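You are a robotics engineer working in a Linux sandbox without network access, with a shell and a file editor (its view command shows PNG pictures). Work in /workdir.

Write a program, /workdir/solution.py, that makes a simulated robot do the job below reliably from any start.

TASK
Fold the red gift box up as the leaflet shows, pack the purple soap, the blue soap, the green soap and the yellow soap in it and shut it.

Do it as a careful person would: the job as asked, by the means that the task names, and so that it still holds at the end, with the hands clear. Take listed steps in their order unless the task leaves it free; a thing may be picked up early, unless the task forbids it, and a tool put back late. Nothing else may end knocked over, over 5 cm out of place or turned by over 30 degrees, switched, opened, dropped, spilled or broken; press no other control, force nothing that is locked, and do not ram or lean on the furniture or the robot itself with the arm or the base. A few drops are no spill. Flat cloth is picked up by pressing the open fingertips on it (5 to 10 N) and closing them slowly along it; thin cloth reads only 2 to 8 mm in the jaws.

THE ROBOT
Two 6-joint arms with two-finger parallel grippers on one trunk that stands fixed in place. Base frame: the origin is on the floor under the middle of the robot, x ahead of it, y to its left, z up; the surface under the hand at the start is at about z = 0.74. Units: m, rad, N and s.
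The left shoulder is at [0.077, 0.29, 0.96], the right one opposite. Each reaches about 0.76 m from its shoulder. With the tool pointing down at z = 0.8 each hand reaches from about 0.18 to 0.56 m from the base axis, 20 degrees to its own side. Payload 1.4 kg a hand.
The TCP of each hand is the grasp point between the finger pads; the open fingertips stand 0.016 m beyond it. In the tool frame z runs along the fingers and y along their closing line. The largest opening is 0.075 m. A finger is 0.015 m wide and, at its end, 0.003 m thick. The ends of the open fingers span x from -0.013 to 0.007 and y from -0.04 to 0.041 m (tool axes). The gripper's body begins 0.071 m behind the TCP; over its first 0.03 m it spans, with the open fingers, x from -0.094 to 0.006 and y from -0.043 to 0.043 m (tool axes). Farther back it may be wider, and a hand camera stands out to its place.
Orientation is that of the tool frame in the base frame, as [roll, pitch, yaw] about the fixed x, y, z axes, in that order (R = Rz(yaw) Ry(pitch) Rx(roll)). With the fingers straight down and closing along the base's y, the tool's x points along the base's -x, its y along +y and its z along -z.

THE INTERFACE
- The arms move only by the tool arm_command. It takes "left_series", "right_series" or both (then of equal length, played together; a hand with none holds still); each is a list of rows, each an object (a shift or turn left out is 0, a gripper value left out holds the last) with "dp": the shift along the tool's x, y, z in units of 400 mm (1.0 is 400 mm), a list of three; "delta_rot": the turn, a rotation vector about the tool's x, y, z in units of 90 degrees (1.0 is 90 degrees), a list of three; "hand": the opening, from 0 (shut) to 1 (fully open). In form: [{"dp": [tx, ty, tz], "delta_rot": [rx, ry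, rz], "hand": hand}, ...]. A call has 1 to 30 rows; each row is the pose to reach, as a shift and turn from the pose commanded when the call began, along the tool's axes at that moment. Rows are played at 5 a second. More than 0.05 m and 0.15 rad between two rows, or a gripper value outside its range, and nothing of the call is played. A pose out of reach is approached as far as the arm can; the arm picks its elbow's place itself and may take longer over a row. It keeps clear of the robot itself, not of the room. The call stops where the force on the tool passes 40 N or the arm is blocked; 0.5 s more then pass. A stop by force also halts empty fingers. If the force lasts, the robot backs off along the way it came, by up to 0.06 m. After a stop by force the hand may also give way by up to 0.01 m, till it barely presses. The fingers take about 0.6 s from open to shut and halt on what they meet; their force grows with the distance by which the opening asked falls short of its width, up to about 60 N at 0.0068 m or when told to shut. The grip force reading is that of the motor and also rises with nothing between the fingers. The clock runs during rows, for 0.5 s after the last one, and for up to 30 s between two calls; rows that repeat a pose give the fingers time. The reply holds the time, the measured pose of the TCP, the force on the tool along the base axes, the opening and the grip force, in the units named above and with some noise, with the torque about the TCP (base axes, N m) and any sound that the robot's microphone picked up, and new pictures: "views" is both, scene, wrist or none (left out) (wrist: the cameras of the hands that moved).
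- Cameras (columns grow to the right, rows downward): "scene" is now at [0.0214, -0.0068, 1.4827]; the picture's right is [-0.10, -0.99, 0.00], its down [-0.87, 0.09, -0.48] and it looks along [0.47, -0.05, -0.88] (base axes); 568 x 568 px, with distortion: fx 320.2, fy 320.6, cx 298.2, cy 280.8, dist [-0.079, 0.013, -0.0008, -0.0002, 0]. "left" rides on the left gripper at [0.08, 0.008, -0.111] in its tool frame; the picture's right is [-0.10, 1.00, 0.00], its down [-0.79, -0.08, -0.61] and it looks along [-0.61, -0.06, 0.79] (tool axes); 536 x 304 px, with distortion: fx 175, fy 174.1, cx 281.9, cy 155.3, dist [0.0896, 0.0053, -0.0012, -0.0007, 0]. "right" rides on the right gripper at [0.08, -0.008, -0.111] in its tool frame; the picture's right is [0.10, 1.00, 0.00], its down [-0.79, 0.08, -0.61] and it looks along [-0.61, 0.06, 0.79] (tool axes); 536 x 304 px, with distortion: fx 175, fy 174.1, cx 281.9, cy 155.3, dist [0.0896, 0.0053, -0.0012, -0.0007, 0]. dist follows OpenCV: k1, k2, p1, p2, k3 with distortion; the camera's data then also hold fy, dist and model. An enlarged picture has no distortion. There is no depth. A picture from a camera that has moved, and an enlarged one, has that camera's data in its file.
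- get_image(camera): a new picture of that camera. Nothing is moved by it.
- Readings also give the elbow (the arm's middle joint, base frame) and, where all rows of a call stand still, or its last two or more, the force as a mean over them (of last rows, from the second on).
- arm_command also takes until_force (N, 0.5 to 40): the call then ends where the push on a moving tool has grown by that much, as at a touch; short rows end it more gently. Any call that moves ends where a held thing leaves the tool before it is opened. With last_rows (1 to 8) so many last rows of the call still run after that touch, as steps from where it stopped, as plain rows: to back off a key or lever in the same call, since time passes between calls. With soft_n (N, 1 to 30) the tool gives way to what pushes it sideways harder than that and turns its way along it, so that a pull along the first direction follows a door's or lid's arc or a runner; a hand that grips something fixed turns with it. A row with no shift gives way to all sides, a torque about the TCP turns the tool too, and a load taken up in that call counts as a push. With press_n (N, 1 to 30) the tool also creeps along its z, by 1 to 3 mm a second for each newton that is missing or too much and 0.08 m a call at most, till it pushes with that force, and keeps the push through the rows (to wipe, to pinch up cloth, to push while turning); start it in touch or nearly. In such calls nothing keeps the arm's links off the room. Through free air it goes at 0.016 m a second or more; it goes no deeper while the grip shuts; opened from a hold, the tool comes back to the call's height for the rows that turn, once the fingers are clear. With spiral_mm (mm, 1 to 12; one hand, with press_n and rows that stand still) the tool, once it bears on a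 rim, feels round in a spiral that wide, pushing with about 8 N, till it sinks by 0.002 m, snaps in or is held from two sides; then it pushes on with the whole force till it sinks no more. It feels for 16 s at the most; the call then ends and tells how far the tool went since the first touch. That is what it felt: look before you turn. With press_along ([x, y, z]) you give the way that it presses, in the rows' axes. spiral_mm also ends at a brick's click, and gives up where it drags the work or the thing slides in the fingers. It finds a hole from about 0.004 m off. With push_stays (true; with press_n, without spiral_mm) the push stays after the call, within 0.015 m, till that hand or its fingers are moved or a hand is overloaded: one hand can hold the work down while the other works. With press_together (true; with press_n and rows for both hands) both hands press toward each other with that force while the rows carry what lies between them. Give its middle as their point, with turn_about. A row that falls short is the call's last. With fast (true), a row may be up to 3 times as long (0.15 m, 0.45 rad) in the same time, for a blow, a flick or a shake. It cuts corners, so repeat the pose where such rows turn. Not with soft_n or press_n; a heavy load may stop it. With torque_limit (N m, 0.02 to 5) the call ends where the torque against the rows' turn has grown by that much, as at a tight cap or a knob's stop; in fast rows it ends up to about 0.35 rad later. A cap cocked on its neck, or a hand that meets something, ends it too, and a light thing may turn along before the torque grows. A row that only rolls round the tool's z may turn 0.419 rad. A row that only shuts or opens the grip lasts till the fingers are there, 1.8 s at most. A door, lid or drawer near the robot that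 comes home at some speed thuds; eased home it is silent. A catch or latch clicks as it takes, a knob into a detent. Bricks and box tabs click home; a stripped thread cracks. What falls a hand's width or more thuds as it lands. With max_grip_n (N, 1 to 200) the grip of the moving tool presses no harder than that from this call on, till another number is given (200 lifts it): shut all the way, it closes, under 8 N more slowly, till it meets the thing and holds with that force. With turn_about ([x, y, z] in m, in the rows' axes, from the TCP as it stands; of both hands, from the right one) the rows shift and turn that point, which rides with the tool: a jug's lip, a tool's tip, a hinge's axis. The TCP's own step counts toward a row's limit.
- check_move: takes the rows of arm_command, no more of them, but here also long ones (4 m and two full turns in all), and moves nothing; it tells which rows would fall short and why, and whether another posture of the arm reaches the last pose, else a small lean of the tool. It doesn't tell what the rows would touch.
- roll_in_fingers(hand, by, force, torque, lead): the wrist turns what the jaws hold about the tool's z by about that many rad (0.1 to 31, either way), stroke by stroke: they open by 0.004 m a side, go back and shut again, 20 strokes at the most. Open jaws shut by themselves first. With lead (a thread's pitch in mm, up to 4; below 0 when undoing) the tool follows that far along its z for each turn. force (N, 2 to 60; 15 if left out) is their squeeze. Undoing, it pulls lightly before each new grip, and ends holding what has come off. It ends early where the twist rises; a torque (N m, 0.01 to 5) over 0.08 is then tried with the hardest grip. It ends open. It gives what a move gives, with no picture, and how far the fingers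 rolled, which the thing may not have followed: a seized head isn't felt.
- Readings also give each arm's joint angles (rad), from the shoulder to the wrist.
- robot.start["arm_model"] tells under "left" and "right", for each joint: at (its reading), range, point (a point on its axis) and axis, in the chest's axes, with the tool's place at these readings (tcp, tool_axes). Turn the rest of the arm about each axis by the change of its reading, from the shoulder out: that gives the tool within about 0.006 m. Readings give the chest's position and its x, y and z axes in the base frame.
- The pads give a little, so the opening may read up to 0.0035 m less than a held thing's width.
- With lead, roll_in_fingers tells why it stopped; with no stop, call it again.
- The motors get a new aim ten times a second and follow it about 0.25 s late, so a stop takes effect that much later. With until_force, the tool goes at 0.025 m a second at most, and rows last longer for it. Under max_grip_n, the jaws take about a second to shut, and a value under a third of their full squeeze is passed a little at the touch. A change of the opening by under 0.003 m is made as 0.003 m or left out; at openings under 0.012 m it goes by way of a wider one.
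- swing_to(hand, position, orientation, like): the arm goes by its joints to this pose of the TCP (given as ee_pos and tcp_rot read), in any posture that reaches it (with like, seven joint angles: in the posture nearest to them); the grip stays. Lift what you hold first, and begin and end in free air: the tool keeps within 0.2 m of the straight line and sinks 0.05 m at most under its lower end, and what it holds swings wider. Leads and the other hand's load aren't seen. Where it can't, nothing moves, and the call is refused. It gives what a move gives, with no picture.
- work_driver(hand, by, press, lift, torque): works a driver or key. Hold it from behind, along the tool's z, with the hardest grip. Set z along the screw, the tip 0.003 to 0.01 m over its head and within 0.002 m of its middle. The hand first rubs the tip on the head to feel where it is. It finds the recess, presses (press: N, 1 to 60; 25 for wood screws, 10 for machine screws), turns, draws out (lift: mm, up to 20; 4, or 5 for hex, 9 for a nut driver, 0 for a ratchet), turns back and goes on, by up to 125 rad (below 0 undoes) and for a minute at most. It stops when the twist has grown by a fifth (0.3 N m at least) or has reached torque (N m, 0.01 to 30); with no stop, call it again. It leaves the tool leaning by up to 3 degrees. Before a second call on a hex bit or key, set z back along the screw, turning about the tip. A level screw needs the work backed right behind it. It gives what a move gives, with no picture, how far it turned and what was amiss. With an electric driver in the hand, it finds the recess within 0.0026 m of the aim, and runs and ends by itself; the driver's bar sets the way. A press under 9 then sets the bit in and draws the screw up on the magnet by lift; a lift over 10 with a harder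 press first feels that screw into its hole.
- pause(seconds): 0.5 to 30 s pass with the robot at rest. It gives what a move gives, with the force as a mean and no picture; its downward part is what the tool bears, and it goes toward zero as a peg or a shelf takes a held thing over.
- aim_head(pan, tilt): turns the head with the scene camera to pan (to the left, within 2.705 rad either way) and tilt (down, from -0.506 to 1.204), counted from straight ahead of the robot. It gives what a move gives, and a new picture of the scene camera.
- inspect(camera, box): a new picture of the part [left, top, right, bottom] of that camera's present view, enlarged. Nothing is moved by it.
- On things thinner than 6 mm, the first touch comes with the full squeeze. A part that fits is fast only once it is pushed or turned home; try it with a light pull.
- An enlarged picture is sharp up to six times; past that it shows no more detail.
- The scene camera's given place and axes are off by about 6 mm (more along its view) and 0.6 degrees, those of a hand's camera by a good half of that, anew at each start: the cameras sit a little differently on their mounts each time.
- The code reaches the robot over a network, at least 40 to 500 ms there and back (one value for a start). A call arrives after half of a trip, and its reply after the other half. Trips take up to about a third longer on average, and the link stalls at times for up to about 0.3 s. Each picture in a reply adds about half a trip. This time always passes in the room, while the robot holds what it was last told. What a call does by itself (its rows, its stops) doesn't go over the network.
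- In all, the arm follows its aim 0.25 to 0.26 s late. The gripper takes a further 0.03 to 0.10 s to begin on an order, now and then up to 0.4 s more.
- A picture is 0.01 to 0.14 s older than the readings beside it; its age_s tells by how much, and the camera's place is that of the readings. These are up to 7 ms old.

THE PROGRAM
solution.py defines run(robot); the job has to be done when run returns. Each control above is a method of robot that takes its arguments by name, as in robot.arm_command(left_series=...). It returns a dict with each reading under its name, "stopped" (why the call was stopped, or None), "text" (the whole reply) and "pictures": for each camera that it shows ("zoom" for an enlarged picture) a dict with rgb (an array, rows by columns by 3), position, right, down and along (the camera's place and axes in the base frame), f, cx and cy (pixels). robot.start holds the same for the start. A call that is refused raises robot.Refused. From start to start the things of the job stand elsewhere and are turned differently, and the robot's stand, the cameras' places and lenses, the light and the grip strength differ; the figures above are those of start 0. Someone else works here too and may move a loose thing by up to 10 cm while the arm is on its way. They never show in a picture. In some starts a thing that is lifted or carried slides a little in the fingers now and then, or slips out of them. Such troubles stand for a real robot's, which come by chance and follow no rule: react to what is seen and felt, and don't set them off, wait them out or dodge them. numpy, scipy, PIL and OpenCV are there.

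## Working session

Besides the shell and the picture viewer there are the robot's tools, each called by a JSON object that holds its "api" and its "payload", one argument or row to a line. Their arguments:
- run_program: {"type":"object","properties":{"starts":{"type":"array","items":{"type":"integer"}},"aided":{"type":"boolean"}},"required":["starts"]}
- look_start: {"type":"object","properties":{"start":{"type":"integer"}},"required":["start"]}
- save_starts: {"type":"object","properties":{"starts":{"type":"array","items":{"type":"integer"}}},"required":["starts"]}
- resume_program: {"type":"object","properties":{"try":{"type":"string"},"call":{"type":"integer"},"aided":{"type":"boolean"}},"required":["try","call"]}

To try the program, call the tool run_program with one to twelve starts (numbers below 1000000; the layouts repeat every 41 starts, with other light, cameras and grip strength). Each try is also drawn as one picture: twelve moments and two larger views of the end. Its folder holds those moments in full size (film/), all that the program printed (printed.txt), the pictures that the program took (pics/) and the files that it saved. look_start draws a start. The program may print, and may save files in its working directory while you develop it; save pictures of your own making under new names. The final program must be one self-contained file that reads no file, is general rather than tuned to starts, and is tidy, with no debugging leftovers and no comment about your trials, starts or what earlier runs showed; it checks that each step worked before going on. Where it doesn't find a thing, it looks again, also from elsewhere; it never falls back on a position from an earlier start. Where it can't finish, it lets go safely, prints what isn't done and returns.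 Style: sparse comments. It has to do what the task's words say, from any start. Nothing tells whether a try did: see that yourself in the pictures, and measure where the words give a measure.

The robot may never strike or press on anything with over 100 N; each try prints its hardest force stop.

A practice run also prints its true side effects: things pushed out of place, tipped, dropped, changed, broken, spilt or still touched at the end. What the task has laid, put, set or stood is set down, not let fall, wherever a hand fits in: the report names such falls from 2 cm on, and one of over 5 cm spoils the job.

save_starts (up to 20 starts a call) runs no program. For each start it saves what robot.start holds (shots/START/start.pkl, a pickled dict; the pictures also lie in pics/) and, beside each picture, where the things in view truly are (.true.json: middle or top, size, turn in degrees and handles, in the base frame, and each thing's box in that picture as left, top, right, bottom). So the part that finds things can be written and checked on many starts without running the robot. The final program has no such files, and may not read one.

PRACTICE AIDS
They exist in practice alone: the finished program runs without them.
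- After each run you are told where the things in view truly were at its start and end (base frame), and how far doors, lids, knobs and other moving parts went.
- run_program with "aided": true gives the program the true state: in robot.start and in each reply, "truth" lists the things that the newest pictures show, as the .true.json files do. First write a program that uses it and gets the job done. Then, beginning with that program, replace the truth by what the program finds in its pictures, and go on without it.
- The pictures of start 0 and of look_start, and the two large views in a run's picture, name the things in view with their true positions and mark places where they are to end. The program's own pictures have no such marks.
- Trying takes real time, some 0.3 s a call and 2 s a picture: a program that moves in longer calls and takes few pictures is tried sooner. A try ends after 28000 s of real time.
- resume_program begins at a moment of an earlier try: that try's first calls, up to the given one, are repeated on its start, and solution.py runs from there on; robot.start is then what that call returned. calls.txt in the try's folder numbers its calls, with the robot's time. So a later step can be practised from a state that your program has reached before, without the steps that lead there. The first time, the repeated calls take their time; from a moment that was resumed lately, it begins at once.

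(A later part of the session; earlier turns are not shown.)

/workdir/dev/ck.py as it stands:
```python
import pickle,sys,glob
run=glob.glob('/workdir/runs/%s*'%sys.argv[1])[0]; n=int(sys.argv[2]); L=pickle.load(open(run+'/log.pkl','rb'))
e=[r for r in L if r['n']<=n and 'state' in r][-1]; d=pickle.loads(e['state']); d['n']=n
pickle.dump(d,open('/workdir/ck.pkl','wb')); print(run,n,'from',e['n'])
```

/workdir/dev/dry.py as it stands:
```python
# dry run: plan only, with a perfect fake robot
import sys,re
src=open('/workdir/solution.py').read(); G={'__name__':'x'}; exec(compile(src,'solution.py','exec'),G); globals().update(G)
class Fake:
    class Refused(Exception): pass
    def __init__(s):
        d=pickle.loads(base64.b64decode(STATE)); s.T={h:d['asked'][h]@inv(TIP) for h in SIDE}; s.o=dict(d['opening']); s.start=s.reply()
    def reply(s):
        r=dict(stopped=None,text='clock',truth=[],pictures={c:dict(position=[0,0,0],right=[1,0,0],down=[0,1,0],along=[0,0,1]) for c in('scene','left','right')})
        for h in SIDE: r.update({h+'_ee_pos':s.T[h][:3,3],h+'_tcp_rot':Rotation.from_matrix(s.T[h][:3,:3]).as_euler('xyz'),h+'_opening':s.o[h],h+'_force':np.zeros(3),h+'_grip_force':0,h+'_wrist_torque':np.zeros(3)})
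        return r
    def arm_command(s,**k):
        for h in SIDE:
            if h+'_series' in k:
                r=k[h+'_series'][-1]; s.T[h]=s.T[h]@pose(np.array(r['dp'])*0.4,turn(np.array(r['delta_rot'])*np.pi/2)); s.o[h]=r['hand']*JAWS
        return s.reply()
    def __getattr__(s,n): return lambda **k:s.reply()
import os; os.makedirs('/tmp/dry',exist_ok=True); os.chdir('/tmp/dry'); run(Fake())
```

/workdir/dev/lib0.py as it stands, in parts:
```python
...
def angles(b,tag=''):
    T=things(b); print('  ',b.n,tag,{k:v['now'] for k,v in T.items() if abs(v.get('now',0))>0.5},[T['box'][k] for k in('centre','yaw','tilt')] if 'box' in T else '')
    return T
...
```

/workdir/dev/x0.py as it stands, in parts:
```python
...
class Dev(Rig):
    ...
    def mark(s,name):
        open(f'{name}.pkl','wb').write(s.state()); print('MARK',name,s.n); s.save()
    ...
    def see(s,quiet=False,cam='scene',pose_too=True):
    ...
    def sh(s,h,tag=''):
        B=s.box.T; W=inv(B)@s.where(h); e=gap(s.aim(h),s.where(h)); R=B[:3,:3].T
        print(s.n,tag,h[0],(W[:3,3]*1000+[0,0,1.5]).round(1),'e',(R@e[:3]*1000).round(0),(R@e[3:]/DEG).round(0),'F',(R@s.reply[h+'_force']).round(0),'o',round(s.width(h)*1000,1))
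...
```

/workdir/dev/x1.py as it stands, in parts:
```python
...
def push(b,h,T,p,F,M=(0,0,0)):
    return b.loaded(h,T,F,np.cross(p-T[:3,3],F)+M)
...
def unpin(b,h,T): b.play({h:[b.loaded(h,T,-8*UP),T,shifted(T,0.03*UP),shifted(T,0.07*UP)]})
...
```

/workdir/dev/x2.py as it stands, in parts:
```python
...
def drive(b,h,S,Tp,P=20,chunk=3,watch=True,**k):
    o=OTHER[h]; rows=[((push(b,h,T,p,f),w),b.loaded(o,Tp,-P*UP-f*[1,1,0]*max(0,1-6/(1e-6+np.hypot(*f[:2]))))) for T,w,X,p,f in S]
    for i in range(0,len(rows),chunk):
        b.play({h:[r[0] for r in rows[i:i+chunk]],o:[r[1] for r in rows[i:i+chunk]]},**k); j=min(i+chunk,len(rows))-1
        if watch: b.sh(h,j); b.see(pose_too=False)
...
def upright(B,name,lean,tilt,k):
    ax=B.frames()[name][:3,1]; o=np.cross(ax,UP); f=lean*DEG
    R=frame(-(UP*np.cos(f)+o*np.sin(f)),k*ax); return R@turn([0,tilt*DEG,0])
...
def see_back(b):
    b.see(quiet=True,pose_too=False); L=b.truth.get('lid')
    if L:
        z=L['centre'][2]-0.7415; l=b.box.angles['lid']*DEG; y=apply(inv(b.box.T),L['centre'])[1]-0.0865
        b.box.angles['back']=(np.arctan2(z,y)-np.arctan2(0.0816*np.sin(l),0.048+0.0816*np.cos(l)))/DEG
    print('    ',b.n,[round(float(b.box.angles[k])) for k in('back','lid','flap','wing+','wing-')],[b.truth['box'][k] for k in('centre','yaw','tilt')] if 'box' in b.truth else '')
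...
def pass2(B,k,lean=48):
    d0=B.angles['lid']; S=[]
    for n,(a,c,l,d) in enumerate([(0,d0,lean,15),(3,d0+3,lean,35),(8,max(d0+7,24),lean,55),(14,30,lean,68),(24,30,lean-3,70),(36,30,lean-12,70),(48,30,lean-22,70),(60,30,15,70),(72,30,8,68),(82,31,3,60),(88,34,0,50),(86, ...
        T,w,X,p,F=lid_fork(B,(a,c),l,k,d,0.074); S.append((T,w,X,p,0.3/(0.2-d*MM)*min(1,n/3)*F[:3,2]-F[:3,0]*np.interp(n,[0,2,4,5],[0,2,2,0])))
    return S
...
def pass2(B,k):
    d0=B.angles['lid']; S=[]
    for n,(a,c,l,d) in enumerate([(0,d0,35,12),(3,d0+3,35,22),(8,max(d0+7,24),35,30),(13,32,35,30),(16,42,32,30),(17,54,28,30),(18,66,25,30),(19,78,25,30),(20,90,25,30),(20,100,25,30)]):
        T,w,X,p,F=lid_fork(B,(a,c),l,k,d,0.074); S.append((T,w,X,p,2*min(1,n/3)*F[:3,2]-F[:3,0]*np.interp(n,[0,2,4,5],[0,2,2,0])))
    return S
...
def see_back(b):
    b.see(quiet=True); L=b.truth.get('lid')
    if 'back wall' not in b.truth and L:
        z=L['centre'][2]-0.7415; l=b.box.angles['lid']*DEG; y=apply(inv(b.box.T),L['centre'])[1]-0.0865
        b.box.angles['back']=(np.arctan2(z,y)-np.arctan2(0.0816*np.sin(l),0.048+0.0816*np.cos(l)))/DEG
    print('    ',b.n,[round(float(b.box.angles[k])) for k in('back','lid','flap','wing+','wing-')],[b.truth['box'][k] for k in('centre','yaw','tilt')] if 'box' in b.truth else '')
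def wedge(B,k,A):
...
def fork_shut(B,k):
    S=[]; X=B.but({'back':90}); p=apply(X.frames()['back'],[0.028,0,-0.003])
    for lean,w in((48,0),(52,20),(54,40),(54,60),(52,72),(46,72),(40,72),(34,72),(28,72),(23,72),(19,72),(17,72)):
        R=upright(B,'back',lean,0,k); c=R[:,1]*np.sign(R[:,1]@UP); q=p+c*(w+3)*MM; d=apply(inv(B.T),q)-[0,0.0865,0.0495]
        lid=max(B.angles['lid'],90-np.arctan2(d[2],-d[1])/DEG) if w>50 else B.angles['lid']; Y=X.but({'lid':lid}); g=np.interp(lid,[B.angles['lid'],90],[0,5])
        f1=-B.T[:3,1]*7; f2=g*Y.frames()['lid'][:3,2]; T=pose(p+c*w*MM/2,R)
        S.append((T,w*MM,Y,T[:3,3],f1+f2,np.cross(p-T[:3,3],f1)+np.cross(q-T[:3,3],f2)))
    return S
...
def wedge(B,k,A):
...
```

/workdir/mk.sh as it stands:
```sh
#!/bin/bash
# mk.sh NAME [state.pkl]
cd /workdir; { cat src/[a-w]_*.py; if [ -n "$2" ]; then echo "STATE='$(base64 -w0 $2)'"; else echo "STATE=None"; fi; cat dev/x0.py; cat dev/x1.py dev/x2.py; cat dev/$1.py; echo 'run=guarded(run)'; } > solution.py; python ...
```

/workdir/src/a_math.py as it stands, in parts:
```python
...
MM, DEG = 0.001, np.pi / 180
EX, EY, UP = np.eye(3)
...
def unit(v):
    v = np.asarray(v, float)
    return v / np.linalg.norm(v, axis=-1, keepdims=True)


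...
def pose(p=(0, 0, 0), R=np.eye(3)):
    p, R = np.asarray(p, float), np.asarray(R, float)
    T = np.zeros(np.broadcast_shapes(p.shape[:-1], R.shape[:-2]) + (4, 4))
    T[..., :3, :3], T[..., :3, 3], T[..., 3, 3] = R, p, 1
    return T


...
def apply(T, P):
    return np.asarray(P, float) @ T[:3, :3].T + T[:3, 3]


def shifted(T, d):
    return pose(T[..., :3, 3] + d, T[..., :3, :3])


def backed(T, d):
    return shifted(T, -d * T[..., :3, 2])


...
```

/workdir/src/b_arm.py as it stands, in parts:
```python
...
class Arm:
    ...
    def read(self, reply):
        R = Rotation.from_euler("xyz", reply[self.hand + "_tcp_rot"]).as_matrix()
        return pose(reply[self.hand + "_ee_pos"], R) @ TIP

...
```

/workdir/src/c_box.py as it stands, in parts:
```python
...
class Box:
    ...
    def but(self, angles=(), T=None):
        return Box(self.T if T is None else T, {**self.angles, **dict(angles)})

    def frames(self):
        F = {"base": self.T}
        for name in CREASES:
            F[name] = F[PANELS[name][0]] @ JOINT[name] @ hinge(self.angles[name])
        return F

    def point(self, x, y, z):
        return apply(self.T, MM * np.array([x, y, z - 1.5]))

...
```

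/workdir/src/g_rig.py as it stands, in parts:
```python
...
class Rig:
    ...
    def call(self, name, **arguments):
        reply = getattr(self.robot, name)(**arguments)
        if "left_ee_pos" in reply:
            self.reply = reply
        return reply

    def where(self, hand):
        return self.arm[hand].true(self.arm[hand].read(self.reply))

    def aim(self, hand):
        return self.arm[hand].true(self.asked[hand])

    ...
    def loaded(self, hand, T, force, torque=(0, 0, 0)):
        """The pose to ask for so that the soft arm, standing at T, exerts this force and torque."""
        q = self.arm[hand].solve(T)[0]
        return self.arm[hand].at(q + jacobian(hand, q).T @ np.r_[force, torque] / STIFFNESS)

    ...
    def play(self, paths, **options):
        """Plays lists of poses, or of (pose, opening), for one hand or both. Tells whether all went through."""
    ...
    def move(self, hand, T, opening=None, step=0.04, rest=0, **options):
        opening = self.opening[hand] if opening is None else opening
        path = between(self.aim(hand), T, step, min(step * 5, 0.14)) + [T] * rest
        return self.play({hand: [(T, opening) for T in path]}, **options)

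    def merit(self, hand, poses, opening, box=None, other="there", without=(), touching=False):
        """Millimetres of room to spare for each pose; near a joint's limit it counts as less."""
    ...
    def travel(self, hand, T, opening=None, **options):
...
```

{"api": "resume_program", "payload": {
  "try": "061_start26",
  "call": 468,
  "aided": true
}}

```text
start 26: the program ran to its end; ended at 892 s after 25 calls; force stops 1, the hardest at 40 N; side effects: gift box is still touched; gift box flap is still touched; picture: runs/062_start26/film.png
truly, at the start (base frame, m): red gift box middle [0.345, 0.168, 0.741], turned 169.0 degrees; soap middle [0.288, 0.456, 0.75], turned -57.0 degrees; red gift box inside top [0.345, 0.166, 0.743], turned 169.0 degrees; soap middle [0.395, 0.471, 0.75], turned 144.0 degrees; soap middle [0.395, 0.575, 0.75], turned -58.0 degrees; soap middle [0.527, 0.494, 0.75], turned -169.0 degrees; red gift box back wall middle [0.325, 0.059, 0.741], turned to -0.0 degrees (shut 90.0, open 0.0); red gift box lid middle [0.305, -0.045, 0.741], turned to 0.0 degrees (shut 90.0, open 0.0); red gift box right back ear middle [0.211, 0.081, 0.741], turned to 0.0 degrees (shut 90.0, open 0.0); red gift box right lid wing middle [0.201, -0.028, 0.741], turned to 0.0 degrees (shut 90.0, open 0.0); red gift box left lid wing middle [0.408, -0.068, 0.741], turned to 0.0 degrees (shut 90.0, open 0.0); red gift box lid flap middle [0.286, -0.144, 0.741], turned to 0.0 degrees (shut 90.0, open 0.0); red gift box right side middle [0.231, 0.189, 0.741], turned to 0.0 degrees (shut 90.0, open 0.0); red gift box left back ear middle [0.438, 0.038, 0.741], turned to 0.0 degrees (shut 90.0, open 0.0); red gift box left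 side middle [0.459, 0.146, 0.741], turned to 0.0 degrees (shut 90.0, open 0.0); red gift box front wall middle [0.366, 0.276, 0.741], turned to -0.0 degrees (shut 90.0, open 0.0)
truly, at the end (base frame, m): red gift box middle [0.34, 0.042, 0.741], turned -180.0 degrees; soap middle [0.288, 0.456, 0.75], turned -57.0 degrees; red gift box inside top [0.34, 0.04, 0.743], turned -180.0 degrees; soap middle [0.395, 0.471, 0.75], turned 144.0 degrees; soap middle [0.395, 0.575, 0.75], turned -58.0 degrees; soap middle [0.527, 0.494, 0.75], turned -169.0 degrees; red gift box lid middle [0.342, -0.174, 0.742], turned to 0.0 degrees (shut 90.0, open 0.0); red gift box inner wall middle [0.34, 0.122, 0.766], turned to 94.0 degrees (shut 90.0, open 0.0); red gift box front wall middle [0.34, 0.129, 0.766], turned to 89.4 degrees (shut 90.0, open 0.0); red gift box wall top middle [0.34, 0.126, 0.79], turned to 85.1 degrees (shut 90.0, open 0.0); red gift box lid flap middle [0.342, -0.247, 0.759], turned to 116.9 degrees (shut 90.0, open 0.0); red gift box left lid wing middle [0.426, -0.177, 0.76], turned to 98.2 degrees (shut 90.0, open 0.0); red gift box right lid wing middle [0.256, -0.178, 0.76], turned to 94.5 degrees (shut 90.0, open 0.0); red gift box left side middle [0.432, 0.043, 0.766], turned to 88.9 degrees (shut 90.0, open 0.0); red gift box right side middle [0.249, 0.041, 0.766], turned to 89.5 degrees (shut 90.0, open 0.0); red gift box back wall middle [0.341, -0.069, 0.741], turned to 0.0 degrees (shut 90.0, open 0.0)
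truly, parts that move: red gift box back wall turns from 90 (shut) to 0 (open) degrees: -0 at the start, -0.2 to 0.9 on the way, 0 at the end; red gift box lid turns from 90 (shut) to 0 (open) degrees: 0 at the start, 0 to 52.3 on the way, 0 at the end; red gift box right back ear turns from 90 (shut) to 0 (open) degrees: 0 at the start, 0 to 80 on the way, 79.8 at the end; red gift box right lid wing turns from 90 (shut) to 0 (open) degrees: 0 at the start, 0 to 94.6 on the way, 94.5 at the end; red gift box left lid wing turns from 90 (shut) to 0 (open) degrees: 0 at the start, 0 to 172 on the way, 98.2 at the end; red gift box lid flap turns from 90 (shut) to 0 (open) degrees: 0 at the start, 0 to 146.4 on the way, 116.9 at the end; red gift box right side turns from 90 (shut) to 0 (open) degrees: 0 at the start, 0 to 89.6 on the way, 89.5 at the end; red gift box left back ear turns from 90 (shut) to 0 (open) degrees: 0 at the start, 0 to 77.2 on the way, 77.1 at the end
       469 flap 77 be+ 80 wing+ 94 be- 77 wing- 98 [[0.343, 0.023, 0.741], 173.0, 0] 
pin 15.88141376658151 [-0.2   -0.573 -0.795]
471 pin l [  2.4 -14.    4.7] e [-3. 13. 11.] [ 4.  0. -0.] F [ 1. -1. 14.] o 0.0
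     475 [14, 22, 77, 94, 98] [[0.343, 0.023, 0.741], 173.0, 0]
     477 [16, 38, 77, 94, 98] [[0.343, 0.023, 0.741], 173.0, 0]
     479 [15, 52, 77, 94, 98] [[0.343, 0.023, 0.741], 173.0, 0]
     481 [1, 52, 77, 94, 98] [[0.343, 0.023, 0.741], 173.0, 0]
     485 [1, 20, 77, 94, 98] [[0.343, 0.023, 0.741], 173.0, 0]
     487 [1, 20, 77, 94, 98] [[0.343, 0.023, 0.741], 173.0, 0]
     489 [1, 20, 77, 94, 98] [[0.343, 0.023, 0.741], 173.0, 0]
     491 [1, 20, 77, 94, 98] [[0.343, 0.023, 0.741], 173.0, 0]
MARK upright 491
  ! 493 stopped in row 4 (left hand): the force on the tool passed its limit at 40 N (the readings are from after the stop); the commanded pose is now the measured one
FAILED cut
```

```bash
cd /workdir && cat > dev/p17.py <<'E'
def run(robot):
    b=Dev(robot); h='right'; o='left'; k=-1; b.see(); b.box.angles.update(lid=20,back=1); B=b.box; Y=B.T[:3,1]; Tp=b.where(o)
    S=pass2(b.box,k)[:-1]; T0=shifted(S[0][0],0.008*Y); b.travel(h,shifted(backed(T0,0.06),0.02*Y),S[0][1]); b.move(h,T0,step=0.02)
    for j in range(0,len(S),3): drive(b,h,S[j:j+3],Tp,P=14,watch=False); see_back(b)
    b.play({h:[s[0] for s in S[:3:-1]]+[shifted(S[4][0],0.03*Y+0.03*UP),shifted(S[4][0],0.04*Y+0.08*UP)]}); see_back(b); b.mark('upright')
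    if not 30<b.box.angles['lid']<60: b.box.angles.update(lid=43,back=6)
    S=wedge(b.box,k,[b.box.angles['back'],12,17,24,32,40,48,58,68])
    T0=shifted(S[0][0],0.03*Y+0.008*UP); b.travel(h,shifted(T0,0.06*Y+0.02*UP),0); b.move(h,T0,step=0.02); b.move(h,shifted(S[0][0],0.008*Y),rest=1); b.sh(h,'in'); see_back(b)
    for j in range(0,len(S),2): drive(b,h,S[j:j+2],Tp,P=22,watch=False); b.sh(h,j); see_back(b)
    b.play({h:[S[-2][0],S[-3][0],shifted(S[-4][0],0.02*Y+0.005*UP),shifted(S[-4][0],0.05*Y+0.015*UP)],o:[b.loaded(o,Tp,-15*UP)]*4}); see_back(b)
    unpin(b,o,Tp); b.mark('raised')
E
python dev/ck.py 062 481 && ./mk.sh p17 ck.pkl && python dev/dry.py 2>&1 | grep  "pin\|FAIL\|MARK" | tail -4 | cut -c1-160
```

```text
/workdir/runs/062_start26 481 from 481
MARK upright 492
MARK raised 509
```

{"api": "resume_program", "payload": {
  "try": "062_start26",
  "call": 481,
  "aided": true
}}

```text
start 26: the program ran to its end; ended at 911 s after 28 calls; force stops 0; side effects: none; picture: runs/063_start26/film.png
truly, at the start (base frame, m): red gift box middle [0.345, 0.168, 0.741], turned 169.0 degrees; soap middle [0.288, 0.456, 0.75], turned -57.0 degrees; red gift box inside top [0.345, 0.166, 0.743], turned 169.0 degrees; soap middle [0.395, 0.471, 0.75], turned 144.0 degrees; soap middle [0.395, 0.575, 0.75], turned -58.0 degrees; soap middle [0.527, 0.494, 0.75], turned -169.0 degrees; red gift box back wall middle [0.325, 0.059, 0.741], turned to -0.0 degrees (shut 90.0, open 0.0); red gift box lid middle [0.305, -0.045, 0.741], turned to 0.0 degrees (shut 90.0, open 0.0); red gift box right back ear middle [0.211, 0.081, 0.741], turned to 0.0 degrees (shut 90.0, open 0.0); red gift box right lid wing middle [0.201, -0.028, 0.741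], turned to 0.0 degrees (shut 90.0, open 0.0); red gift box left lid wing middle [0.408, -0.068, 0.741], turned to 0.0 degrees (shut 90.0, open 0.0); red gift box lid flap middle [0.286, -0.144, 0.741], turned to 0.0 degrees (shut 90.0, open 0.0); red gift box right side middle [0.231, 0.189, 0.741], turned to 0.0 degrees (shut 90.0, open 0.0); red gift box left back ear middle [0.438, 0.038, 0.741], turned to 0.0 degrees (shut 90.0, open 0.0); red gift box left side middle [0.459, 0.146, 0.741], turned to 0.0 degrees (shut 90.0, open 0.0); red gift box front wall middle [0.366, 0.276, 0.741], turned to -0.0 degrees (shut 90.0, open 0.0)
truly, at the end (base frame, m): red gift box middle [0.343, 0.029, 0.741], turned 173.0 degrees; soap middle [0.288, 0.456, 0.75], turned -57.0 degrees; red gift box inside top [0.343, 0.028, 0.743], turned 173.0 degrees; soap middle [0.395, 0.471, 0.75], turned 144.0 degrees; soap middle [0.395, 0.575, 0.75], turned -58.0 degrees; soap middle [0.527, 0.494, 0.75], turned -169.0 degrees; red gift box lid middle [0.324, -0.131, 0.838], turned to 40.9 degrees (shut 90.0, open 0.0); red gift box wall top middle [0.353, 0.112, 0.79], turned to 82.0 degrees (shut 90.0, open 0.0); red gift box inner wall middle [0.353, 0.108, 0.767], turned to 97.1 degrees (shut 90.0, open 0.0); red gift box back wall middle [0.331, -0.078, 0.752], turned to 26.4 degrees (shut 90.0, open 0.0); red gift box front wall middle [0.354, 0.116, 0.766], turned to 89.5 degrees (shut 90.0, open 0.0); red gift box right lid wing middle [0.241, -0.105, 0.848], turned to 94.6 degrees (shut 90.0, open 0.0); red gift box left lid wing middle [0.41, -0.125, 0.848], turned to 97.8 degrees (shut 90.0, open 0.0); red gift box left side middle [0.435, 0.018, 0.766], turned to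 88.7 degrees (shut 90.0, open 0.0); red gift box right side middle [0.252, 0.04, 0.766], turned to 88.7 degrees (shut 90.0, open 0.0); red gift box right back ear middle [0.268, -0.049, 0.766], turned to 81.5 degrees (shut 90.0, open 0.0)
truly, parts that move: red gift box back wall turns from 90 (shut) to 0 (open) degrees: -0 at the start, -0 to 68.2 on the way, 26.4 at the end; red gift box lid turns from 90 (shut) to 0 (open) degrees: 0 at the start, 0 to 88.7 on the way, 40.9 at the end; red gift box right back ear turns from 90 (shut) to 0 (open) degrees: 0 at the start, 0 to 96.8 on the way, 81.5 at the end; red gift box right lid wing turns from 90 (shut) to 0 (open) degrees: 0 at the start, 0 to 94.6 on the way, 94.6 at the end; red gift box left lid wing turns from 90 (shut) to 0 (open) degrees: 0 at the start, 0 to 97.9 on the way, 97.8 at the end; red gift box lid flap turns from 90 (shut) to 0 (open) degrees: 0 at the start, 0 to 77.2 on the way, 77.1 at the end; red gift box right side turns from 90 (shut) to 0 (open) degrees: 0 at the start, 0 to 89.6 on the way, 88.7 at the end; red gift box left back ear turns from 90 (shut) to 0 (open) degrees: 0 at the start, 0 to 94.9 on the way, 87.7 at the end
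       482 back 1 lid 20 flap 77 be+ 80 wing+ 94 be- 77 wing- 98 [[0.343, 0.023, 0.741], 173.0, 0] 
     486 [5, 31, 77, 94, 98] [[0.343, 0.023, 0.741], 173.0, 0]
     488 [16, 57, 77, 94, 98] [[0.343, 0.023, 0.741], 173.0, 0]
     490 [20, 89, 77, 95, 98] [[0.343, 0.023, 0.741], 173.0, 0]
     492 [4, 39, 77, 95, 98] [[0.343, 0.023, 0.741], 173.0, 0]
MARK upright 492
495 in r [  0.4 142.4   5.5] e [ 0. -2.  2.] [-0. -0.  0.] F [0. 1. 2.] o 0.0
     496 [6, 51, 77, 95, 98] [[0.343, 0.023, 0.741], 173.0, 0]
497 0 r [  1.1 128.9   8.3] e [ -0.   6. -10.] [ 3.  0. -1.] F [-0. 10. -1.] o 0.0
     498 [17, 42, 77, 95, 98] [[0.343, 0.026, 0.741], 173.0, 0]
499 2 r [  2.  126.6  12.6] e [ -0.  11. -21.] [ 6.  1. -1.] F [ -1.   7. -10.] o 0.0
     500 [21, 40, 77, 95, 98] [[0.343, 0.029, 0.741], 173.0, 0]
501 4 r [  0.6 128.3  14.4] e [  0.  14. -24.] [ 6.  1. -1.] F [ -0.   9. -11.] o 0.0
     502 [24, 40, 77, 95, 98] [[0.344, 0.03, 0.741], 173.0, 0]
503 6 r [ -0.1 124.6  19.1] e [  1.  20. -28.] [ 8.  1. -1.] F [ 1. 12. -7.] o 0.0
     504 [30, 40, 77, 95, 98] [[0.344, 0.031, 0.741], 173.0, 0]
505 8 r [ -1.  105.   42.1] e [ 0.  5. -7.] [ 2.  0. -1.] F [-2.  3. -6.] o 0.0
     506 [68, 41, 77, 95, 98] [[0.344, 0.031, 0.741], 173.0, 0]
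     508 [27, 41, 77, 95, 98] [[0.344, 0.031, 0.741], 173.0, 0]
MARK raised 509
```

```bash
cd /workdir
cat >> dev/x2.py <<'E'
def fork_at(B,an,k,f1,M,w=72,s=None,lean=None):
    X=B.but(zip(('back','lid'),an)); F=X.frames(); p=apply(F['back'],[0.026,0,-0.0025])
    Q=apply(F['lid'],np.c_[np.arange(30,120)*MM,np.zeros(90),np.full(90,-0.003)]); i=np.argmin(np.abs(np.linalg.norm(Q-p,axis=1)-(w+3)*MM)); q=Q[i]; c=unit(q-p)
    R=upright(B,'back',np.arcsin(c[2])/DEG if lean is None else lean,0,k); c=R[:,1]*np.sign(R[:,1]@c); T=pose(q-c*(w/2+3)*MM,R); p=q-c*(w+3)*MM
    f1=-B.T[:3,1]*f1; f2=M/((30+i)*MM)*F['lid'][:3,2]
    return T,w*MM,X,f1+f2,np.cross(p-T[:3,3],f1)+np.cross(q-T[:3,3],f2)
def tuck_at(B,lid,flap,k,F,lean=45,r=23):
    X=B.but({'back':90,'lid':lid,'flap':flap}); G=X.frames()['flap']; p=apply(G,[r*MM,0,-0.004]); return pose(p,upright(B,'front',lean,0,k)),F*X.frames()['lid'][:3,0]*-1
def close(b):
    h='right'; o='left'; k=-1; B=b.box; Y=B.T[:3,1]; b0,l0,f0=(B.angles[n] for n in('back','lid','flap'))
    ko=max((1,-1),key=lambda k:min(b.merit(o,np.array([pose(B.point(0,-92,26),upright(B,'front',40,0,k)),tuck_at(B,66,f0,k,0)[0],tuck_at(B,80,105,k,0)[0]]),0,touching=True,other=None)))
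    Tq=pose(B.point(0,-92,26),upright(B,'front',40,0,ko)); b.travel(o,shifted(Tq,0.01*UP-0.03*Y),0); b.move(o,Tq,step=0.015,rest=1)
    S=[fork_at(B,(b0+(90-b0)*t,l0+(66-l0)*u),k,f,0.25*u,lean=l) for t,u,f,l in((0,0,0,50),(.15,.05,0,48),(.3,.15,0,46),(.45,.25,0,44),(.6,.4,0,42),(.75,.55,0,40),(.9,.75,1,None),(1,1,3,None))]
    print([round(b.merit(h,s[0][None],s[1],box=s[2],touching=True,without=['lid','flap'])[0]) for s in S],[round(np.arccos(-s[0][2,2])/DEG) for s in S])
    b.travel(h,shifted(S[0][0],0.06*Y),S[0][1]); b.move(h,S[0][0],step=0.02)
    for j in range(0,len(S),2):
        b.play({h:[(b.loaded(h,s[0],s[3],s[4]),s[1]) for s in S[j:j+2]],o:[b.loaded(o,Tq,-s[3]*[1,1,0]*0.7) for s in S[j:j+2]]}); b.sh(h,j); see_back(b)
    b.mark('ajar'); A=lambda lid,f,M:(lambda s:b.loaded(h,s[0],s[3],s[4]))(fork_at(B,(90,lid),k,f,M))
    T0=tuck_at(B,66,f0,ko,0)[0]; b.play({o:[Tq,shifted(Tq,-0.025*Y),shifted(T0,-0.025*Y),shifted(T0,-0.008*Y)],h:[A(66,0,0.2)]*4}); see_back(b)
    for lid,flap,F in((66,f0,1),(66,(f0+110)/2,5),(67,110,9),(72,110,9),(77,108,9),(81,105,8)):
        T,f=tuck_at(B,lid,flap,ko,F); b.play({o:[b.loaded(o,T,f-UP*(lid>70))],h:[A(lid,F,0.15)]}); b.sh(o,(lid,flap)); see_back(b)
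    b.play({o:[shifted(T,-0.004*Y+0.003*UP),shifted(T,-0.03*Y+0.01*UP)],h:[A(81,2,0.25),A(81,0,0.25)]}); see_back(b); b.mark('tucked')
    b.play({h:[A(85,0,0.4),A(90,0,0.5),A(90,0,0.6),A(90,0,0.6)]}); see_back(b)
    T=fork_at(B,(90,90),k,0,0)[0]; b.play({h:[T,shifted(T,0.01*Y+0.01*UP),shifted(T,0.02*Y+0.05*UP),shifted(T,0.04*Y+0.1*UP)]}); see_back(b); b.call('pause',seconds=20); see_back(b)
E
cat > dev/p18.py <<'E'
def run(robot):
    b=Dev(robot); see_back(b); close(b)
E
python dev/ck.py 063 509 && ./mk.sh p18 ck.pkl && python dev/dry.py 2>&1 | grep -v "^     " | cut -c1-160
```

```text
/workdir/runs/063_start26 509 from 509
[17, 25, 34, 39, 43, 41, 19, 14] [50, 48, 46, 44, 42, 40, 53, 41]
515 0 r [ -0.1 165.1  54.4] e [-0. -0.  0.] [-0. -0. -0.] F [0. 0. 0.] o 72.0
517 2 r [ -0.4 131.8  69.9] e [-0. -0.  0.] [-0. -0. -0.] F [0. 0. 0.] o 72.0
519 4 r [-0.8 95.  69. ] e [-0.  0.  0.] [-0. -0.  0.] F [0. 0. 0.] o 72.0
521 6 r [-2.2 59.8 50.5] e [-0. -0.  0.] [-0. -0. -0.] F [0. 0. 0.] o 72.0
MARK ajar 522
525 (66, 77.1) l [  0.1 -78.6 100.4] e [ 0. -0.  0.] [-0.  0. -0.] F [0. 0. 0.] o 0.0
527 (66, 93.55) l [  0.1 -69.6  98.2] e [ 0. -0.  0.] [-0.  0. -0.] F [0. 0. 0.] o 0.0
529 (67, 110) l [  0.1 -60.3  95.3] e [ 0. -0.  0.] [-0.  0. -0.] F [0. 0. 0.] o 0.0
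531 (72, 110) l [  0.2 -63.1  81.5] e [ 0. -0. -0.] [-0.  0. -0.] F [0. 0. 0.] o 0.0
533 (77, 108) l [  0.4 -64.4  69.5] e [ 0. -0.  0.] [-0.  0. -0.] F [0. 0. 0.] o 0.0
535 (81, 105) l [  0.5 -66.5  58.5] e [ 0. -0.  0.] [-0.  0. -0.] F [0. 0. 0.] o 0.0
MARK tucked 538
```

{"api": "resume_program", "payload": {
  "try": "063_start26",
  "call": 509,
  "aided": true
}}

```text
start 26: the program ran to its end; ended at 942 s after 26 calls; force stops 0; side effects: gift box lid is still touched; picture: runs/064_start26/film.png
truly, at the start (base frame, m): red gift box middle [0.345, 0.168, 0.741], turned 169.0 degrees; soap middle [0.288, 0.456, 0.75], turned -57.0 degrees; red gift box inside top [0.345, 0.166, 0.743], turned 169.0 degrees; soap middle [0.395, 0.471, 0.75], turned 144.0 degrees; soap middle [0.395, 0.575, 0.75], turned -58.0 degrees; soap middle [0.527, 0.494, 0.75], turned -169.0 degrees; red gift box back wall middle [0.325, 0.059, 0.741], turned to -0.0 degrees (shut 90.0, open 0.0); red gift box lid middle [0.305, -0.045, 0.741], turned to 0.0 degrees (shut 90.0, open 0.0); red gift box right back ear middle [0.211, 0.081, 0.741], turned to 0.0 degrees (shut 90.0, open 0.0); red gift box right lid wing middle [0.201, -0.028, 0.741], turned to 0.0 degrees (shut 90.0, open 0.0); red gift box left lid wing middle [0.408, -0.068, 0.741], turned to 0.0 degrees (shut 90.0, open 0.0); red gift box lid flap middle [0.286, -0.144, 0.741], turned to 0.0 degrees (shut 90.0, open 0.0); red gift box right side middle [0.231, 0.189, 0.741], turned to 0.0 degrees (shut 90.0, open 0.0); red gift box left back ear middle [0.438, 0.038, 0.741], turned to 0.0 degrees (shut 90.0, open 0.0); red gift box left side middle [0.459, 0.146, 0.741], turned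 to 0.0 degrees (shut 90.0, open 0.0); red gift box front wall middle [0.366, 0.276, 0.741], turned to -0.0 degrees (shut 90.0, open 0.0)
truly, at the end (base frame, m): red gift box middle [0.408, 0.391, 0.742], turned 166.0 degrees; soap middle [0.287, 0.459, 0.75], turned -53.0 degrees; soap middle [0.398, 0.507, 0.75], turned 166.0 degrees; soap middle [0.395, 0.575, 0.75], turned -58.0 degrees; red gift box lid middle [0.389, 0.317, 0.855], turned to 58.3 degrees (shut 90.0, open 0.0); red gift box back wall middle [0.384, 0.294, 0.762], turned to 57.8 degrees (shut 90.0, open 0.0); red gift box wall top middle [0.428, 0.472, 0.79], turned to 81.9 degrees (shut 90.0, open 0.0); red gift box right back ear middle [0.325, 0.33, 0.766], turned to 100.1 degrees (shut 90.0, open 0.0); red gift box inner wall middle [0.427, 0.468, 0.767], turned to 97.1 degrees (shut 90.0, open 0.0); red gift box right side middle [0.318, 0.413, 0.766], turned to 88.8 degrees (shut 90.0, open 0.0); red gift box left back ear middle [0.452, 0.299, 0.766], turned to 100.0 degrees (shut 90.0, open 0.0); red gift box right lid wing middle [0.308, 0.356, 0.85], turned to 85.2 degrees (shut 90.0, open 0.0); red gift box left side middle [0.497, 0.369, 0.766], turned to 88.9 degrees (shut 90.0, open 0.0); red gift box front wall middle [0.429, 0.475, 0.766], turned to 89.5 degrees (shut 90.0, open 0.0); red gift box left lid wing middle [0.479, 0.313, 0.85], turned to 85.9 degrees (shut 90.0, open 0.0); red gift box lid flap middle [0.403, 0.37, 0.924], turned to 77.0 degrees (shut 90.0, open 0.0)
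truly, parts that move: red gift box back wall turns from 90 (shut) to 0 (open) degrees: -0 at the start, -0 to 82 on the way, 57.8 at the end; red gift box lid turns from 90 (shut) to 0 (open) degrees: 0 at the start, 0 to 88.7 on the way, 58.3 at the end; red gift box right back ear turns from 90 (shut) to 0 (open) degrees: 0 at the start, 0 to 172 on the way, 100.1 at the end; red gift box right lid wing turns from 90 (shut) to 0 (open) degrees: 0 at the start, 0 to 94.6 on the way, 85.2 at the end; red gift box left lid wing turns from 90 (shut) to 0 (open) degrees: 0 at the start, 0 to 97.9 on the way, 85.9 at the end; red gift box lid flap turns from 90 (shut) to 0 (open) degrees: 0 at the start, 0 to 77.2 on the way, 77 at the end; red gift box right side turns from 90 (shut) to 0 (open) degrees: 0 at the start, 0 to 89.6 on the way, 88.8 at the end; red gift box left back ear turns from 90 (shut) to 0 (open) degrees: 0 at the start, 0 to 172 on the way, 100 at the end
     510 [26, 41, 77, 95, 98] [[0.343, 0.029, 0.741], 173.0, 0]
[17, 25, 33, 39, 43, 41, 19, 14] [50, 48, 46, 44, 42, 40, 53, 41]
515 0 r [  1.  166.9  52.7] e [ 1.  2. -1.] [-0.  0.  0.] F [-1.  2. -1.] o 72.1
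     516 [27, 50, 77, 95, 98] [[0.344, 0.032, 0.743], 173.0, 1]
517 2 r [  0.7 133.   69.2] e [ 1.  1. -1.] [-0.  0. -0.] F [ 1.  1. -1.] o 72.1
     518 [42, 62, 77, 95, 98] [[0.344, 0.032, 0.741], 173.0, 0]
519 4 r [ 2.3 98.3 71.7] e [3. 0. 3.] [-1. -0.  0.] F [-3.  6.  5.] o 72.1
     520 [61, 64, 77, 95, 98] [[0.344, 0.035, 0.741], 173.0, 0]
521 6 r [ 6.  65.1 64.9] e [ 8. -1. 14.] [-4. -3.  1.] F [ 0. 22. 17.] o 71.9
     522 [81, 54, 77, 85, 85] [[0.343, 0.042, 0.741], 172.0, 0]
MARK ajar 522
     524 [82, 54, 77, 85, 85] [[0.342, 0.061, 0.741], 172.0, 0]
525 (66, 77.1) l [ -0.2 -79.5 100.5] e [-0. -1.  0.] [-0. -0. -0.] F [-0.  0. -1.] o 0.0
     526 [82, 53, 77, 85, 85] [[0.344, 0.082, 0.741], 172.0, 0]
527 (66, 93.55) l [ -0.3 -70.4  98.9] e [-1. -1.  0.] [-0.  0. -0.] F [2. 1. 0.] o 0.0
     528 [82, 53, 77, 85, 85] [[0.349, 0.107, 0.741], 173.0, 0]
529 (67, 110) l [  0.1 -60.   96.9] e [-0. -1.  1.] [-0.  0. -0.] F [-3. -2. -2.] o 0.0
     530 [61, 59, 77, 85, 86] [[0.363, 0.17, 0.741], 172.0, 0]
531 (72, 110) l [ -1.1 -60.9  84.8] e [-1. -1.  2.] [0. 0. 0.] F [3. 4. 2.] o 0.0
     532 [58, 62, 77, 85, 86] [[0.377, 0.244, 0.741], 171.0, 0]
533 (77, 108) l [ -2.  -61.   70.2] e [-2. -2. -1.] [-0.  0. -0.] F [5. 3. 2.] o 0.0
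     534 [54, 59, 77, 85, 86] [[0.399, 0.338, 0.741], 170.0, 0]
  ! 535 left hand out of reach, approached as far as the arm can: row 3 (row 3: joint 4 at its end (1 is at the shoulder); short by 0.027 m and 0.0 rad)
FAILED cut
```

```bash
cd /workdir
python - <<'E'
s=open('dev/x2.py').read()
i=s.rindex("    S=[fork_at(B,(b0+"); j=s.rindex("    b.mark('ajar')")
t='''    S=wedge(B,k,np.linspace(max(b0,44),91,6)); T0=wedge(B,k,[max(b0,30)])[0][0]; b.travel(h,shifted(T0,0.05*Y+0.01*UP),0); b.move(h,T0,step=0.015)
    b.play({h:[push(b,h,s[0],s[3],s[4]) for s in S],o:[b.loaded(o,Tq,-s[4]*[1,1,0]*0.8) for s in S]}); b.sh(h,'up'); see_back(b)
    S=fork_shut(B,k)[:5]+[(s[0],s[1],0,0,s[3],s[4]) for s in(fork_at(B,(90,l),k,f,M) for l,f,M in((58,5,0.1),(62,5,0.15),(66,4,0.2)))]
    for j in range(0,len(S),2):
        b.play({h:[(b.loaded(h,s[0],s[4],s[5]),s[1]) for s in S[j:j+2]],o:[b.loaded(o,Tq,-s[4]*[1,1,0]*0.7) for s in S[j:j+2]]}); b.sh(h,j); see_back(b)
'''
s=s[:i]+t+s[j:]
s=s.replace("h='right'; o='left'; k=-1; B=b.box; Y=B.T[:3,1]; b0,l0,f0","h='right'; o='left'; k=-1; B=b.box.but(); Y=B.T[:3,1]; b0,l0,f0")
open('dev/x2.py','w').write(s)
E
./mk.sh p18 ck.pkl && python dev/dry.py 2>&1 | grep -v "^     " | cut -c1-160 | head -8
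```

```text
515 up r [-3.2 77.7 49.1] e [0. 0. 0.] [-0. -0. -0.] F [0. 0. 0.] o 0.0
517 0 r [-1.9 74.7 47.3] e [-0. -0.  0.] [-0.  0.  0.] F [0. 0. 0.] o 20.0
519 2 r [-1.9 63.5 63.6] e [-0. -0.  0.] [-0.  0. -0.] F [0. 0. 0.] o 60.0
521 4 r [-2.4 57.8 60.4] e [-0. -0.  0.] [-0.  0.  0.] F [0. 0. 0.] o 72.0
523 6 r [-2.7 56.8 53.6] e [-0. -0.  0.] [-0.  0. -0.] F [0. 0. 0.] o 72.0
MARK ajar 524
527 (66, 77.1) l [  0.1 -78.6 100.4] e [ 0. -0.  0.] [-0.  0. -0.] F [0. 0. 0.] o 0.0
529 (66, 93.55) l [  0.1 -69.6  98.2] e [ 0. -0.  0.] [-0.  0. -0.] F [0. 0. 0.] o 0.0
```

{"api": "resume_program", "payload": {
  "try": "063_start26",
  "call": 509,
  "aided": true
}}

```text
start 26: the program ran to its end; ended at 974 s after 37 calls; force stops 0; side effects: none; picture: runs/065_start26/film.png
truly, at the start (base frame, m): red gift box middle [0.345, 0.168, 0.741], turned 169.0 degrees; soap middle [0.288, 0.456, 0.75], turned -57.0 degrees; red gift box inside top [0.345, 0.166, 0.743], turned 169.0 degrees; soap middle [0.395, 0.471, 0.75], turned 144.0 degrees; soap middle [0.395, 0.575, 0.75], turned -58.0 degrees; soap middle [0.527, 0.494, 0.75], turned -169.0 degrees; red gift box back wall middle [0.325, 0.059, 0.741], turned to -0.0 degrees (shut 90.0, open 0.0); red gift box lid middle [0.305, -0.045, 0.741], turned to 0.0 degrees (shut 90.0, open 0.0); red gift box right back ear middle [0.211, 0.081, 0.741], turned to 0.0 degrees (shut 90.0, open 0.0); red gift box right lid wing middle [0.201, -0.028, 0.741], turned to 0.0 degrees (shut 90.0, open 0.0); red gift box left lid wing middle [0.408, -0.068, 0.741], turned to 0.0 degrees (shut 90.0, open 0.0); red gift box lid flap middle [0.286, -0.144, 0.741], turned to 0.0 degrees (shut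 90.0, open 0.0); red gift box right side middle [0.231, 0.189, 0.741], turned to 0.0 degrees (shut 90.0, open 0.0); red gift box left back ear middle [0.438, 0.038, 0.741], turned to 0.0 degrees (shut 90.0, open 0.0); red gift box left side middle [0.459, 0.146, 0.741], turned to 0.0 degrees (shut 90.0, open 0.0); red gift box front wall middle [0.366, 0.276, 0.741], turned to -0.0 degrees (shut 90.0, open 0.0)
truly, at the end (base frame, m): red gift box middle [0.348, 0.125, 0.741], turned 174.0 degrees; soap middle [0.288, 0.456, 0.75], turned -57.0 degrees; red gift box inside top [0.348, 0.123, 0.743], turned 174.0 degrees; soap middle [0.395, 0.471, 0.75], turned 144.0 degrees; red gift box wall top middle [0.356, 0.208, 0.79], turned to 80.5 degrees (shut 90.0, open 0.0); red gift box inner wall middle [0.356, 0.204, 0.767], turned to 98.5 degrees (shut 90.0, open 0.0); red gift box front wall middle [0.356, 0.211, 0.766], turned to 89.5 degrees (shut 90.0, open 0.0); red gift box lid middle [0.337, 0.022, 0.859], turned to 48.3 degrees (shut 90.0, open 0.0); red gift box left side middle [0.439, 0.116, 0.766], turned to 88.7 degrees (shut 90.0, open 0.0); red gift box right side middle [0.256, 0.134, 0.766], turned to 88.8 degrees (shut 90.0, open 0.0); red gift box left back ear middle [0.404, 0.034, 0.766], turned to 86.1 degrees (shut 90.0, open 0.0); red gift box lid flap middle [0.341, 0.055, 0.941], turned to 77.0 degrees (shut 90.0, open 0.0); red gift box back wall middle [0.338, 0.024, 0.76], turned to 51.3 degrees (shut 90.0, open 0.0); red gift box right back ear middle [0.275, 0.047, 0.766], turned to 86.1 degrees (shut 90.0, open 0.0); red gift box left lid wing middle [0.423, 0.033, 0.86], turned to 97.7 degrees (shut 90.0, open 0.0); red gift box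 right lid wing middle [0.254, 0.05, 0.86], turned to 94.5 degrees (shut 90.0, open 0.0)
truly, parts that move: red gift box back wall turns from 90 (shut) to 0 (open) degrees: -0 at the start, -0 to 91.6 on the way, 51.3 at the end; red gift box lid turns from 90 (shut) to 0 (open) degrees: 0 at the start, 0 to 52.7 on the way, 48.3 at the end; red gift box right back ear turns from 90 (shut) to 0 (open) degrees: 0 at the start, 0 to 122.3 on the way, 86.1 at the end; red gift box right lid wing turns from 90 (shut) to 0 (open) degrees: 0 at the start, 0 to 94.6 on the way, 94.5 at the end; red gift box left lid wing turns from 90 (shut) to 0 (open) degrees: 0 at the start, 0 to 97.8 on the way, 97.7 at the end; red gift box lid flap turns from 90 (shut) to 0 (open) degrees: 0 at the start, 0 to 77.1 on the way, 77 at the end; red gift box right side turns from 90 (shut) to 0 (open) degrees: 0 at the start, 0 to 88.8 on the way, 88.8 at the end; red gift box left back ear turns from 90 (shut) to 0 (open) degrees: 0 at the start, 0 to 122.1 on the way, 86.1 at the end
     510 [26, 41, 77, 95, 98] [[0.343, 0.029, 0.741], 173.0, 0]
515 up r [-0.  83.7 45.3] e [ 3.  6. -4.] [ 1. -1. -0.] F [ 1.  6. -0.] o 0.0
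     516 [90, 44, 77, 95, 98] [[0.343, 0.033, 0.743], 174.0, 1]
517 0 r [ 1.6 83.5 37.6] e [  3.   9. -10.] [ 3. -1. -1.] F [-1. 10.  2.] o 19.6
     518 [90, 44, 77, 95, 98] [[0.344, 0.039, 0.742], 173.0, 0]
519 2 r [ 2.5 80.6 60.9] e [ 5.  7. -3.] [ 1. -2.  0.] F [-2. 16.  5.] o 59.5
     520 [91, 45, 77, 95, 98] [[0.344, 0.047, 0.764], 173.0, 15]
521 4 r [ 3.3 65.8 77.1] e [ 6. -2. 17.] [-5. -2.  2.] F [-5. 20. 11.] o 71.6
     522 [92, 45, 77, 95, 98] [[0.344, 0.053, 0.776], 172.0, 23]
523 6 r [10.9 82.5 48.4] e [14. 16. -5.] [ 3. -3.  1.] F [ 4. 21.  8.] o 70.6
     524 [92, 45, 77, 95, 98] [[0.341, 0.061, 0.752], 171.0, 7]
MARK ajar 524
     526 [59, 49, 77, 94, 98] [[0.344, 0.093, 0.741], 174.0, 0]
527 (66, 77.1) l [ -6.9 -16.6  99.3] e [ 0. -2. -1.] [-1.  0.  0.] F [-1. -0. -0.] o 0.0
     528 [59, 49, 77, 94, 98] [[0.345, 0.096, 0.741], 174.0, 0]
529 (66, 93.55) l [-6.9 -4.  98.5] e [-1. -1.  0.] [-0.  0.  0.] F [-1. -1.  1.] o 0.0
     530 [58, 49, 77, 94, 98] [[0.345, 0.102, 0.741], 174.0, 0]
531 (67, 110) l [-7.2 11.4 95.7] e [-1. -1.  0.] [-0.  0. -0.] F [-0.  0.  0.] o 0.0
     532 [58, 50, 77, 94, 98] [[0.346, 0.109, 0.741], 174.0, 0]
533 (72, 110) l [-6.5 16.4 81.4] e [-0. -0. -0.] [-0.  0. -0.] F [0. 1. 1.] o 0.0
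     534 [58, 50, 77, 94, 98] [[0.347, 0.115, 0.741], 174.0, 0]
535 (77, 108) l [-5.2 20.9 69.6] e [ 1. -1.  0.] [-0.  0. -0.] F [ 1. -0.  2.] o 0.0
     536 [58, 50, 77, 94, 98] [[0.348, 0.123, 0.741], 174.0, 0]
537 (81, 105) l [-5.6 27.  59.3] e [ 0. -0.  1.] [-0.  0. -0.] F [1. 1. 1.] o 0.0
     538 [57, 53, 77, 94, 98] [[0.348, 0.125, 0.741], 174.0, 0]
     540 [51, 48, 77, 94, 98] [[0.348, 0.125, 0.741], 174.0, 0]
MARK tucked 540
     542 [51, 48, 77, 94, 98] [[0.348, 0.125, 0.741], 174.0, 0]
     544 [51, 48, 77, 94, 98] [[0.348, 0.125, 0.741], 174.0, 0]
     546 [51, 48, 77, 94, 98] [[0.348, 0.125, 0.741], 174.0, 0]
```

```bash
cd /workdir
python - <<'E'
s=open('dev/x2.py').read()
i=s.rindex("    S=wedge(B,k,np.linspace(max(b0,44)"); j=s.rindex("    b.mark('ajar')")
t='''    S=[fork_on(B,an,k,s,l,N) for an,s,l,N in(((b0,l0),22,48,0),((60,l0),22,48,2),((70,l0),22,48,3),((80,l0),22,48,3.5),((89,l0+2),24,48,4),((90,52),36,48,3),((90,54),48,48,2.5),((90,56),60,48,2.5))]
    S+=[fork_at(B,(90,l),k,f,M) for l,f,M in((58,1,0.14),(62,2,0.16),(66,2,0.2))]
    b.travel(h,shifted(S[0][0],0.04*Y+0.01*UP),S[0][1]); b.move(h,S[0][0],step=0.015)
    for j in range(0,len(S),2):
        b.play({h:[(b.loaded(h,s[0],s[3],s[4]),s[1]) for s in S[j:j+2]],o:[b.loaded(o,Tq,-s[3]*[1,1,0]*0.8) for s in S[j:j+2]]}); b.sh(h,j); see_back(b)
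'''
s=s[:i]+t+s[j:]+'''def fork_on(B,an,k,s,lean,N,w=72):
    X=B.but(zip(('back','lid'),an)); F=X.frames()['lid']; q=apply(F,[s*MM,0,-0.003]); R=upright(B,'back',lean,0,k); c=R[:,1]*np.sign(R[:,1]@UP); T=pose(q-c*(w/2+3)*MM,R); f=N*(F[:3,2]+0.3*F[:3,0]*(an[0]>85))
    return T,w*MM,X,f,np.cross(q-T[:3,3],f)
'''
s=s.replace("Tq=pose(B.point(0,-92,26),upright(B,'front',40,0,ko)); b.travel(o,shifted(Tq,0.01*UP-0.03*Y),0); b.move(o,Tq,step=0.015,rest=1)","Tq=pose(B.point(0,-92,34),upright(B,'front',40,0,ko)); b.move(o,shifted(Tq,-0.015*Y),0); b.move(o,Tq,step=0.015,rest=1)")
open('dev/x2.py','w').write(s)
E
cat > dev/p19.py <<'E'
def run(robot):
    b=Dev(robot); h='right'; Y=b.box.T[:3,1]; T=b.aim(h); b.play({h:[shifted(T,d*Y-0.012*UP) for d in(0.02,0.035,0.05,0.08,0.08)]}); see_back(b); b.mark('ready'); close(b)
E
python dev/ck.py 065 515 && ./mk.sh p19 ck.pkl && python dev/dry.py 2>&1 | grep -v "^     " | cut -c1-160 | head -3
```

```text
/workdir/runs/065_start26 515 from 515
MARK ready 517
522 0 r [ -0.6 133.8  37.5] e [0. 0. 0.] [-0.  0. -0.] F [0. 0. 0.] o 72.0
524 2 r [ -1.1 111.5  39.4] e [0. 0. 0.] [ 0.  0. -0.] F [0. 0. 0.] o 72.0
```

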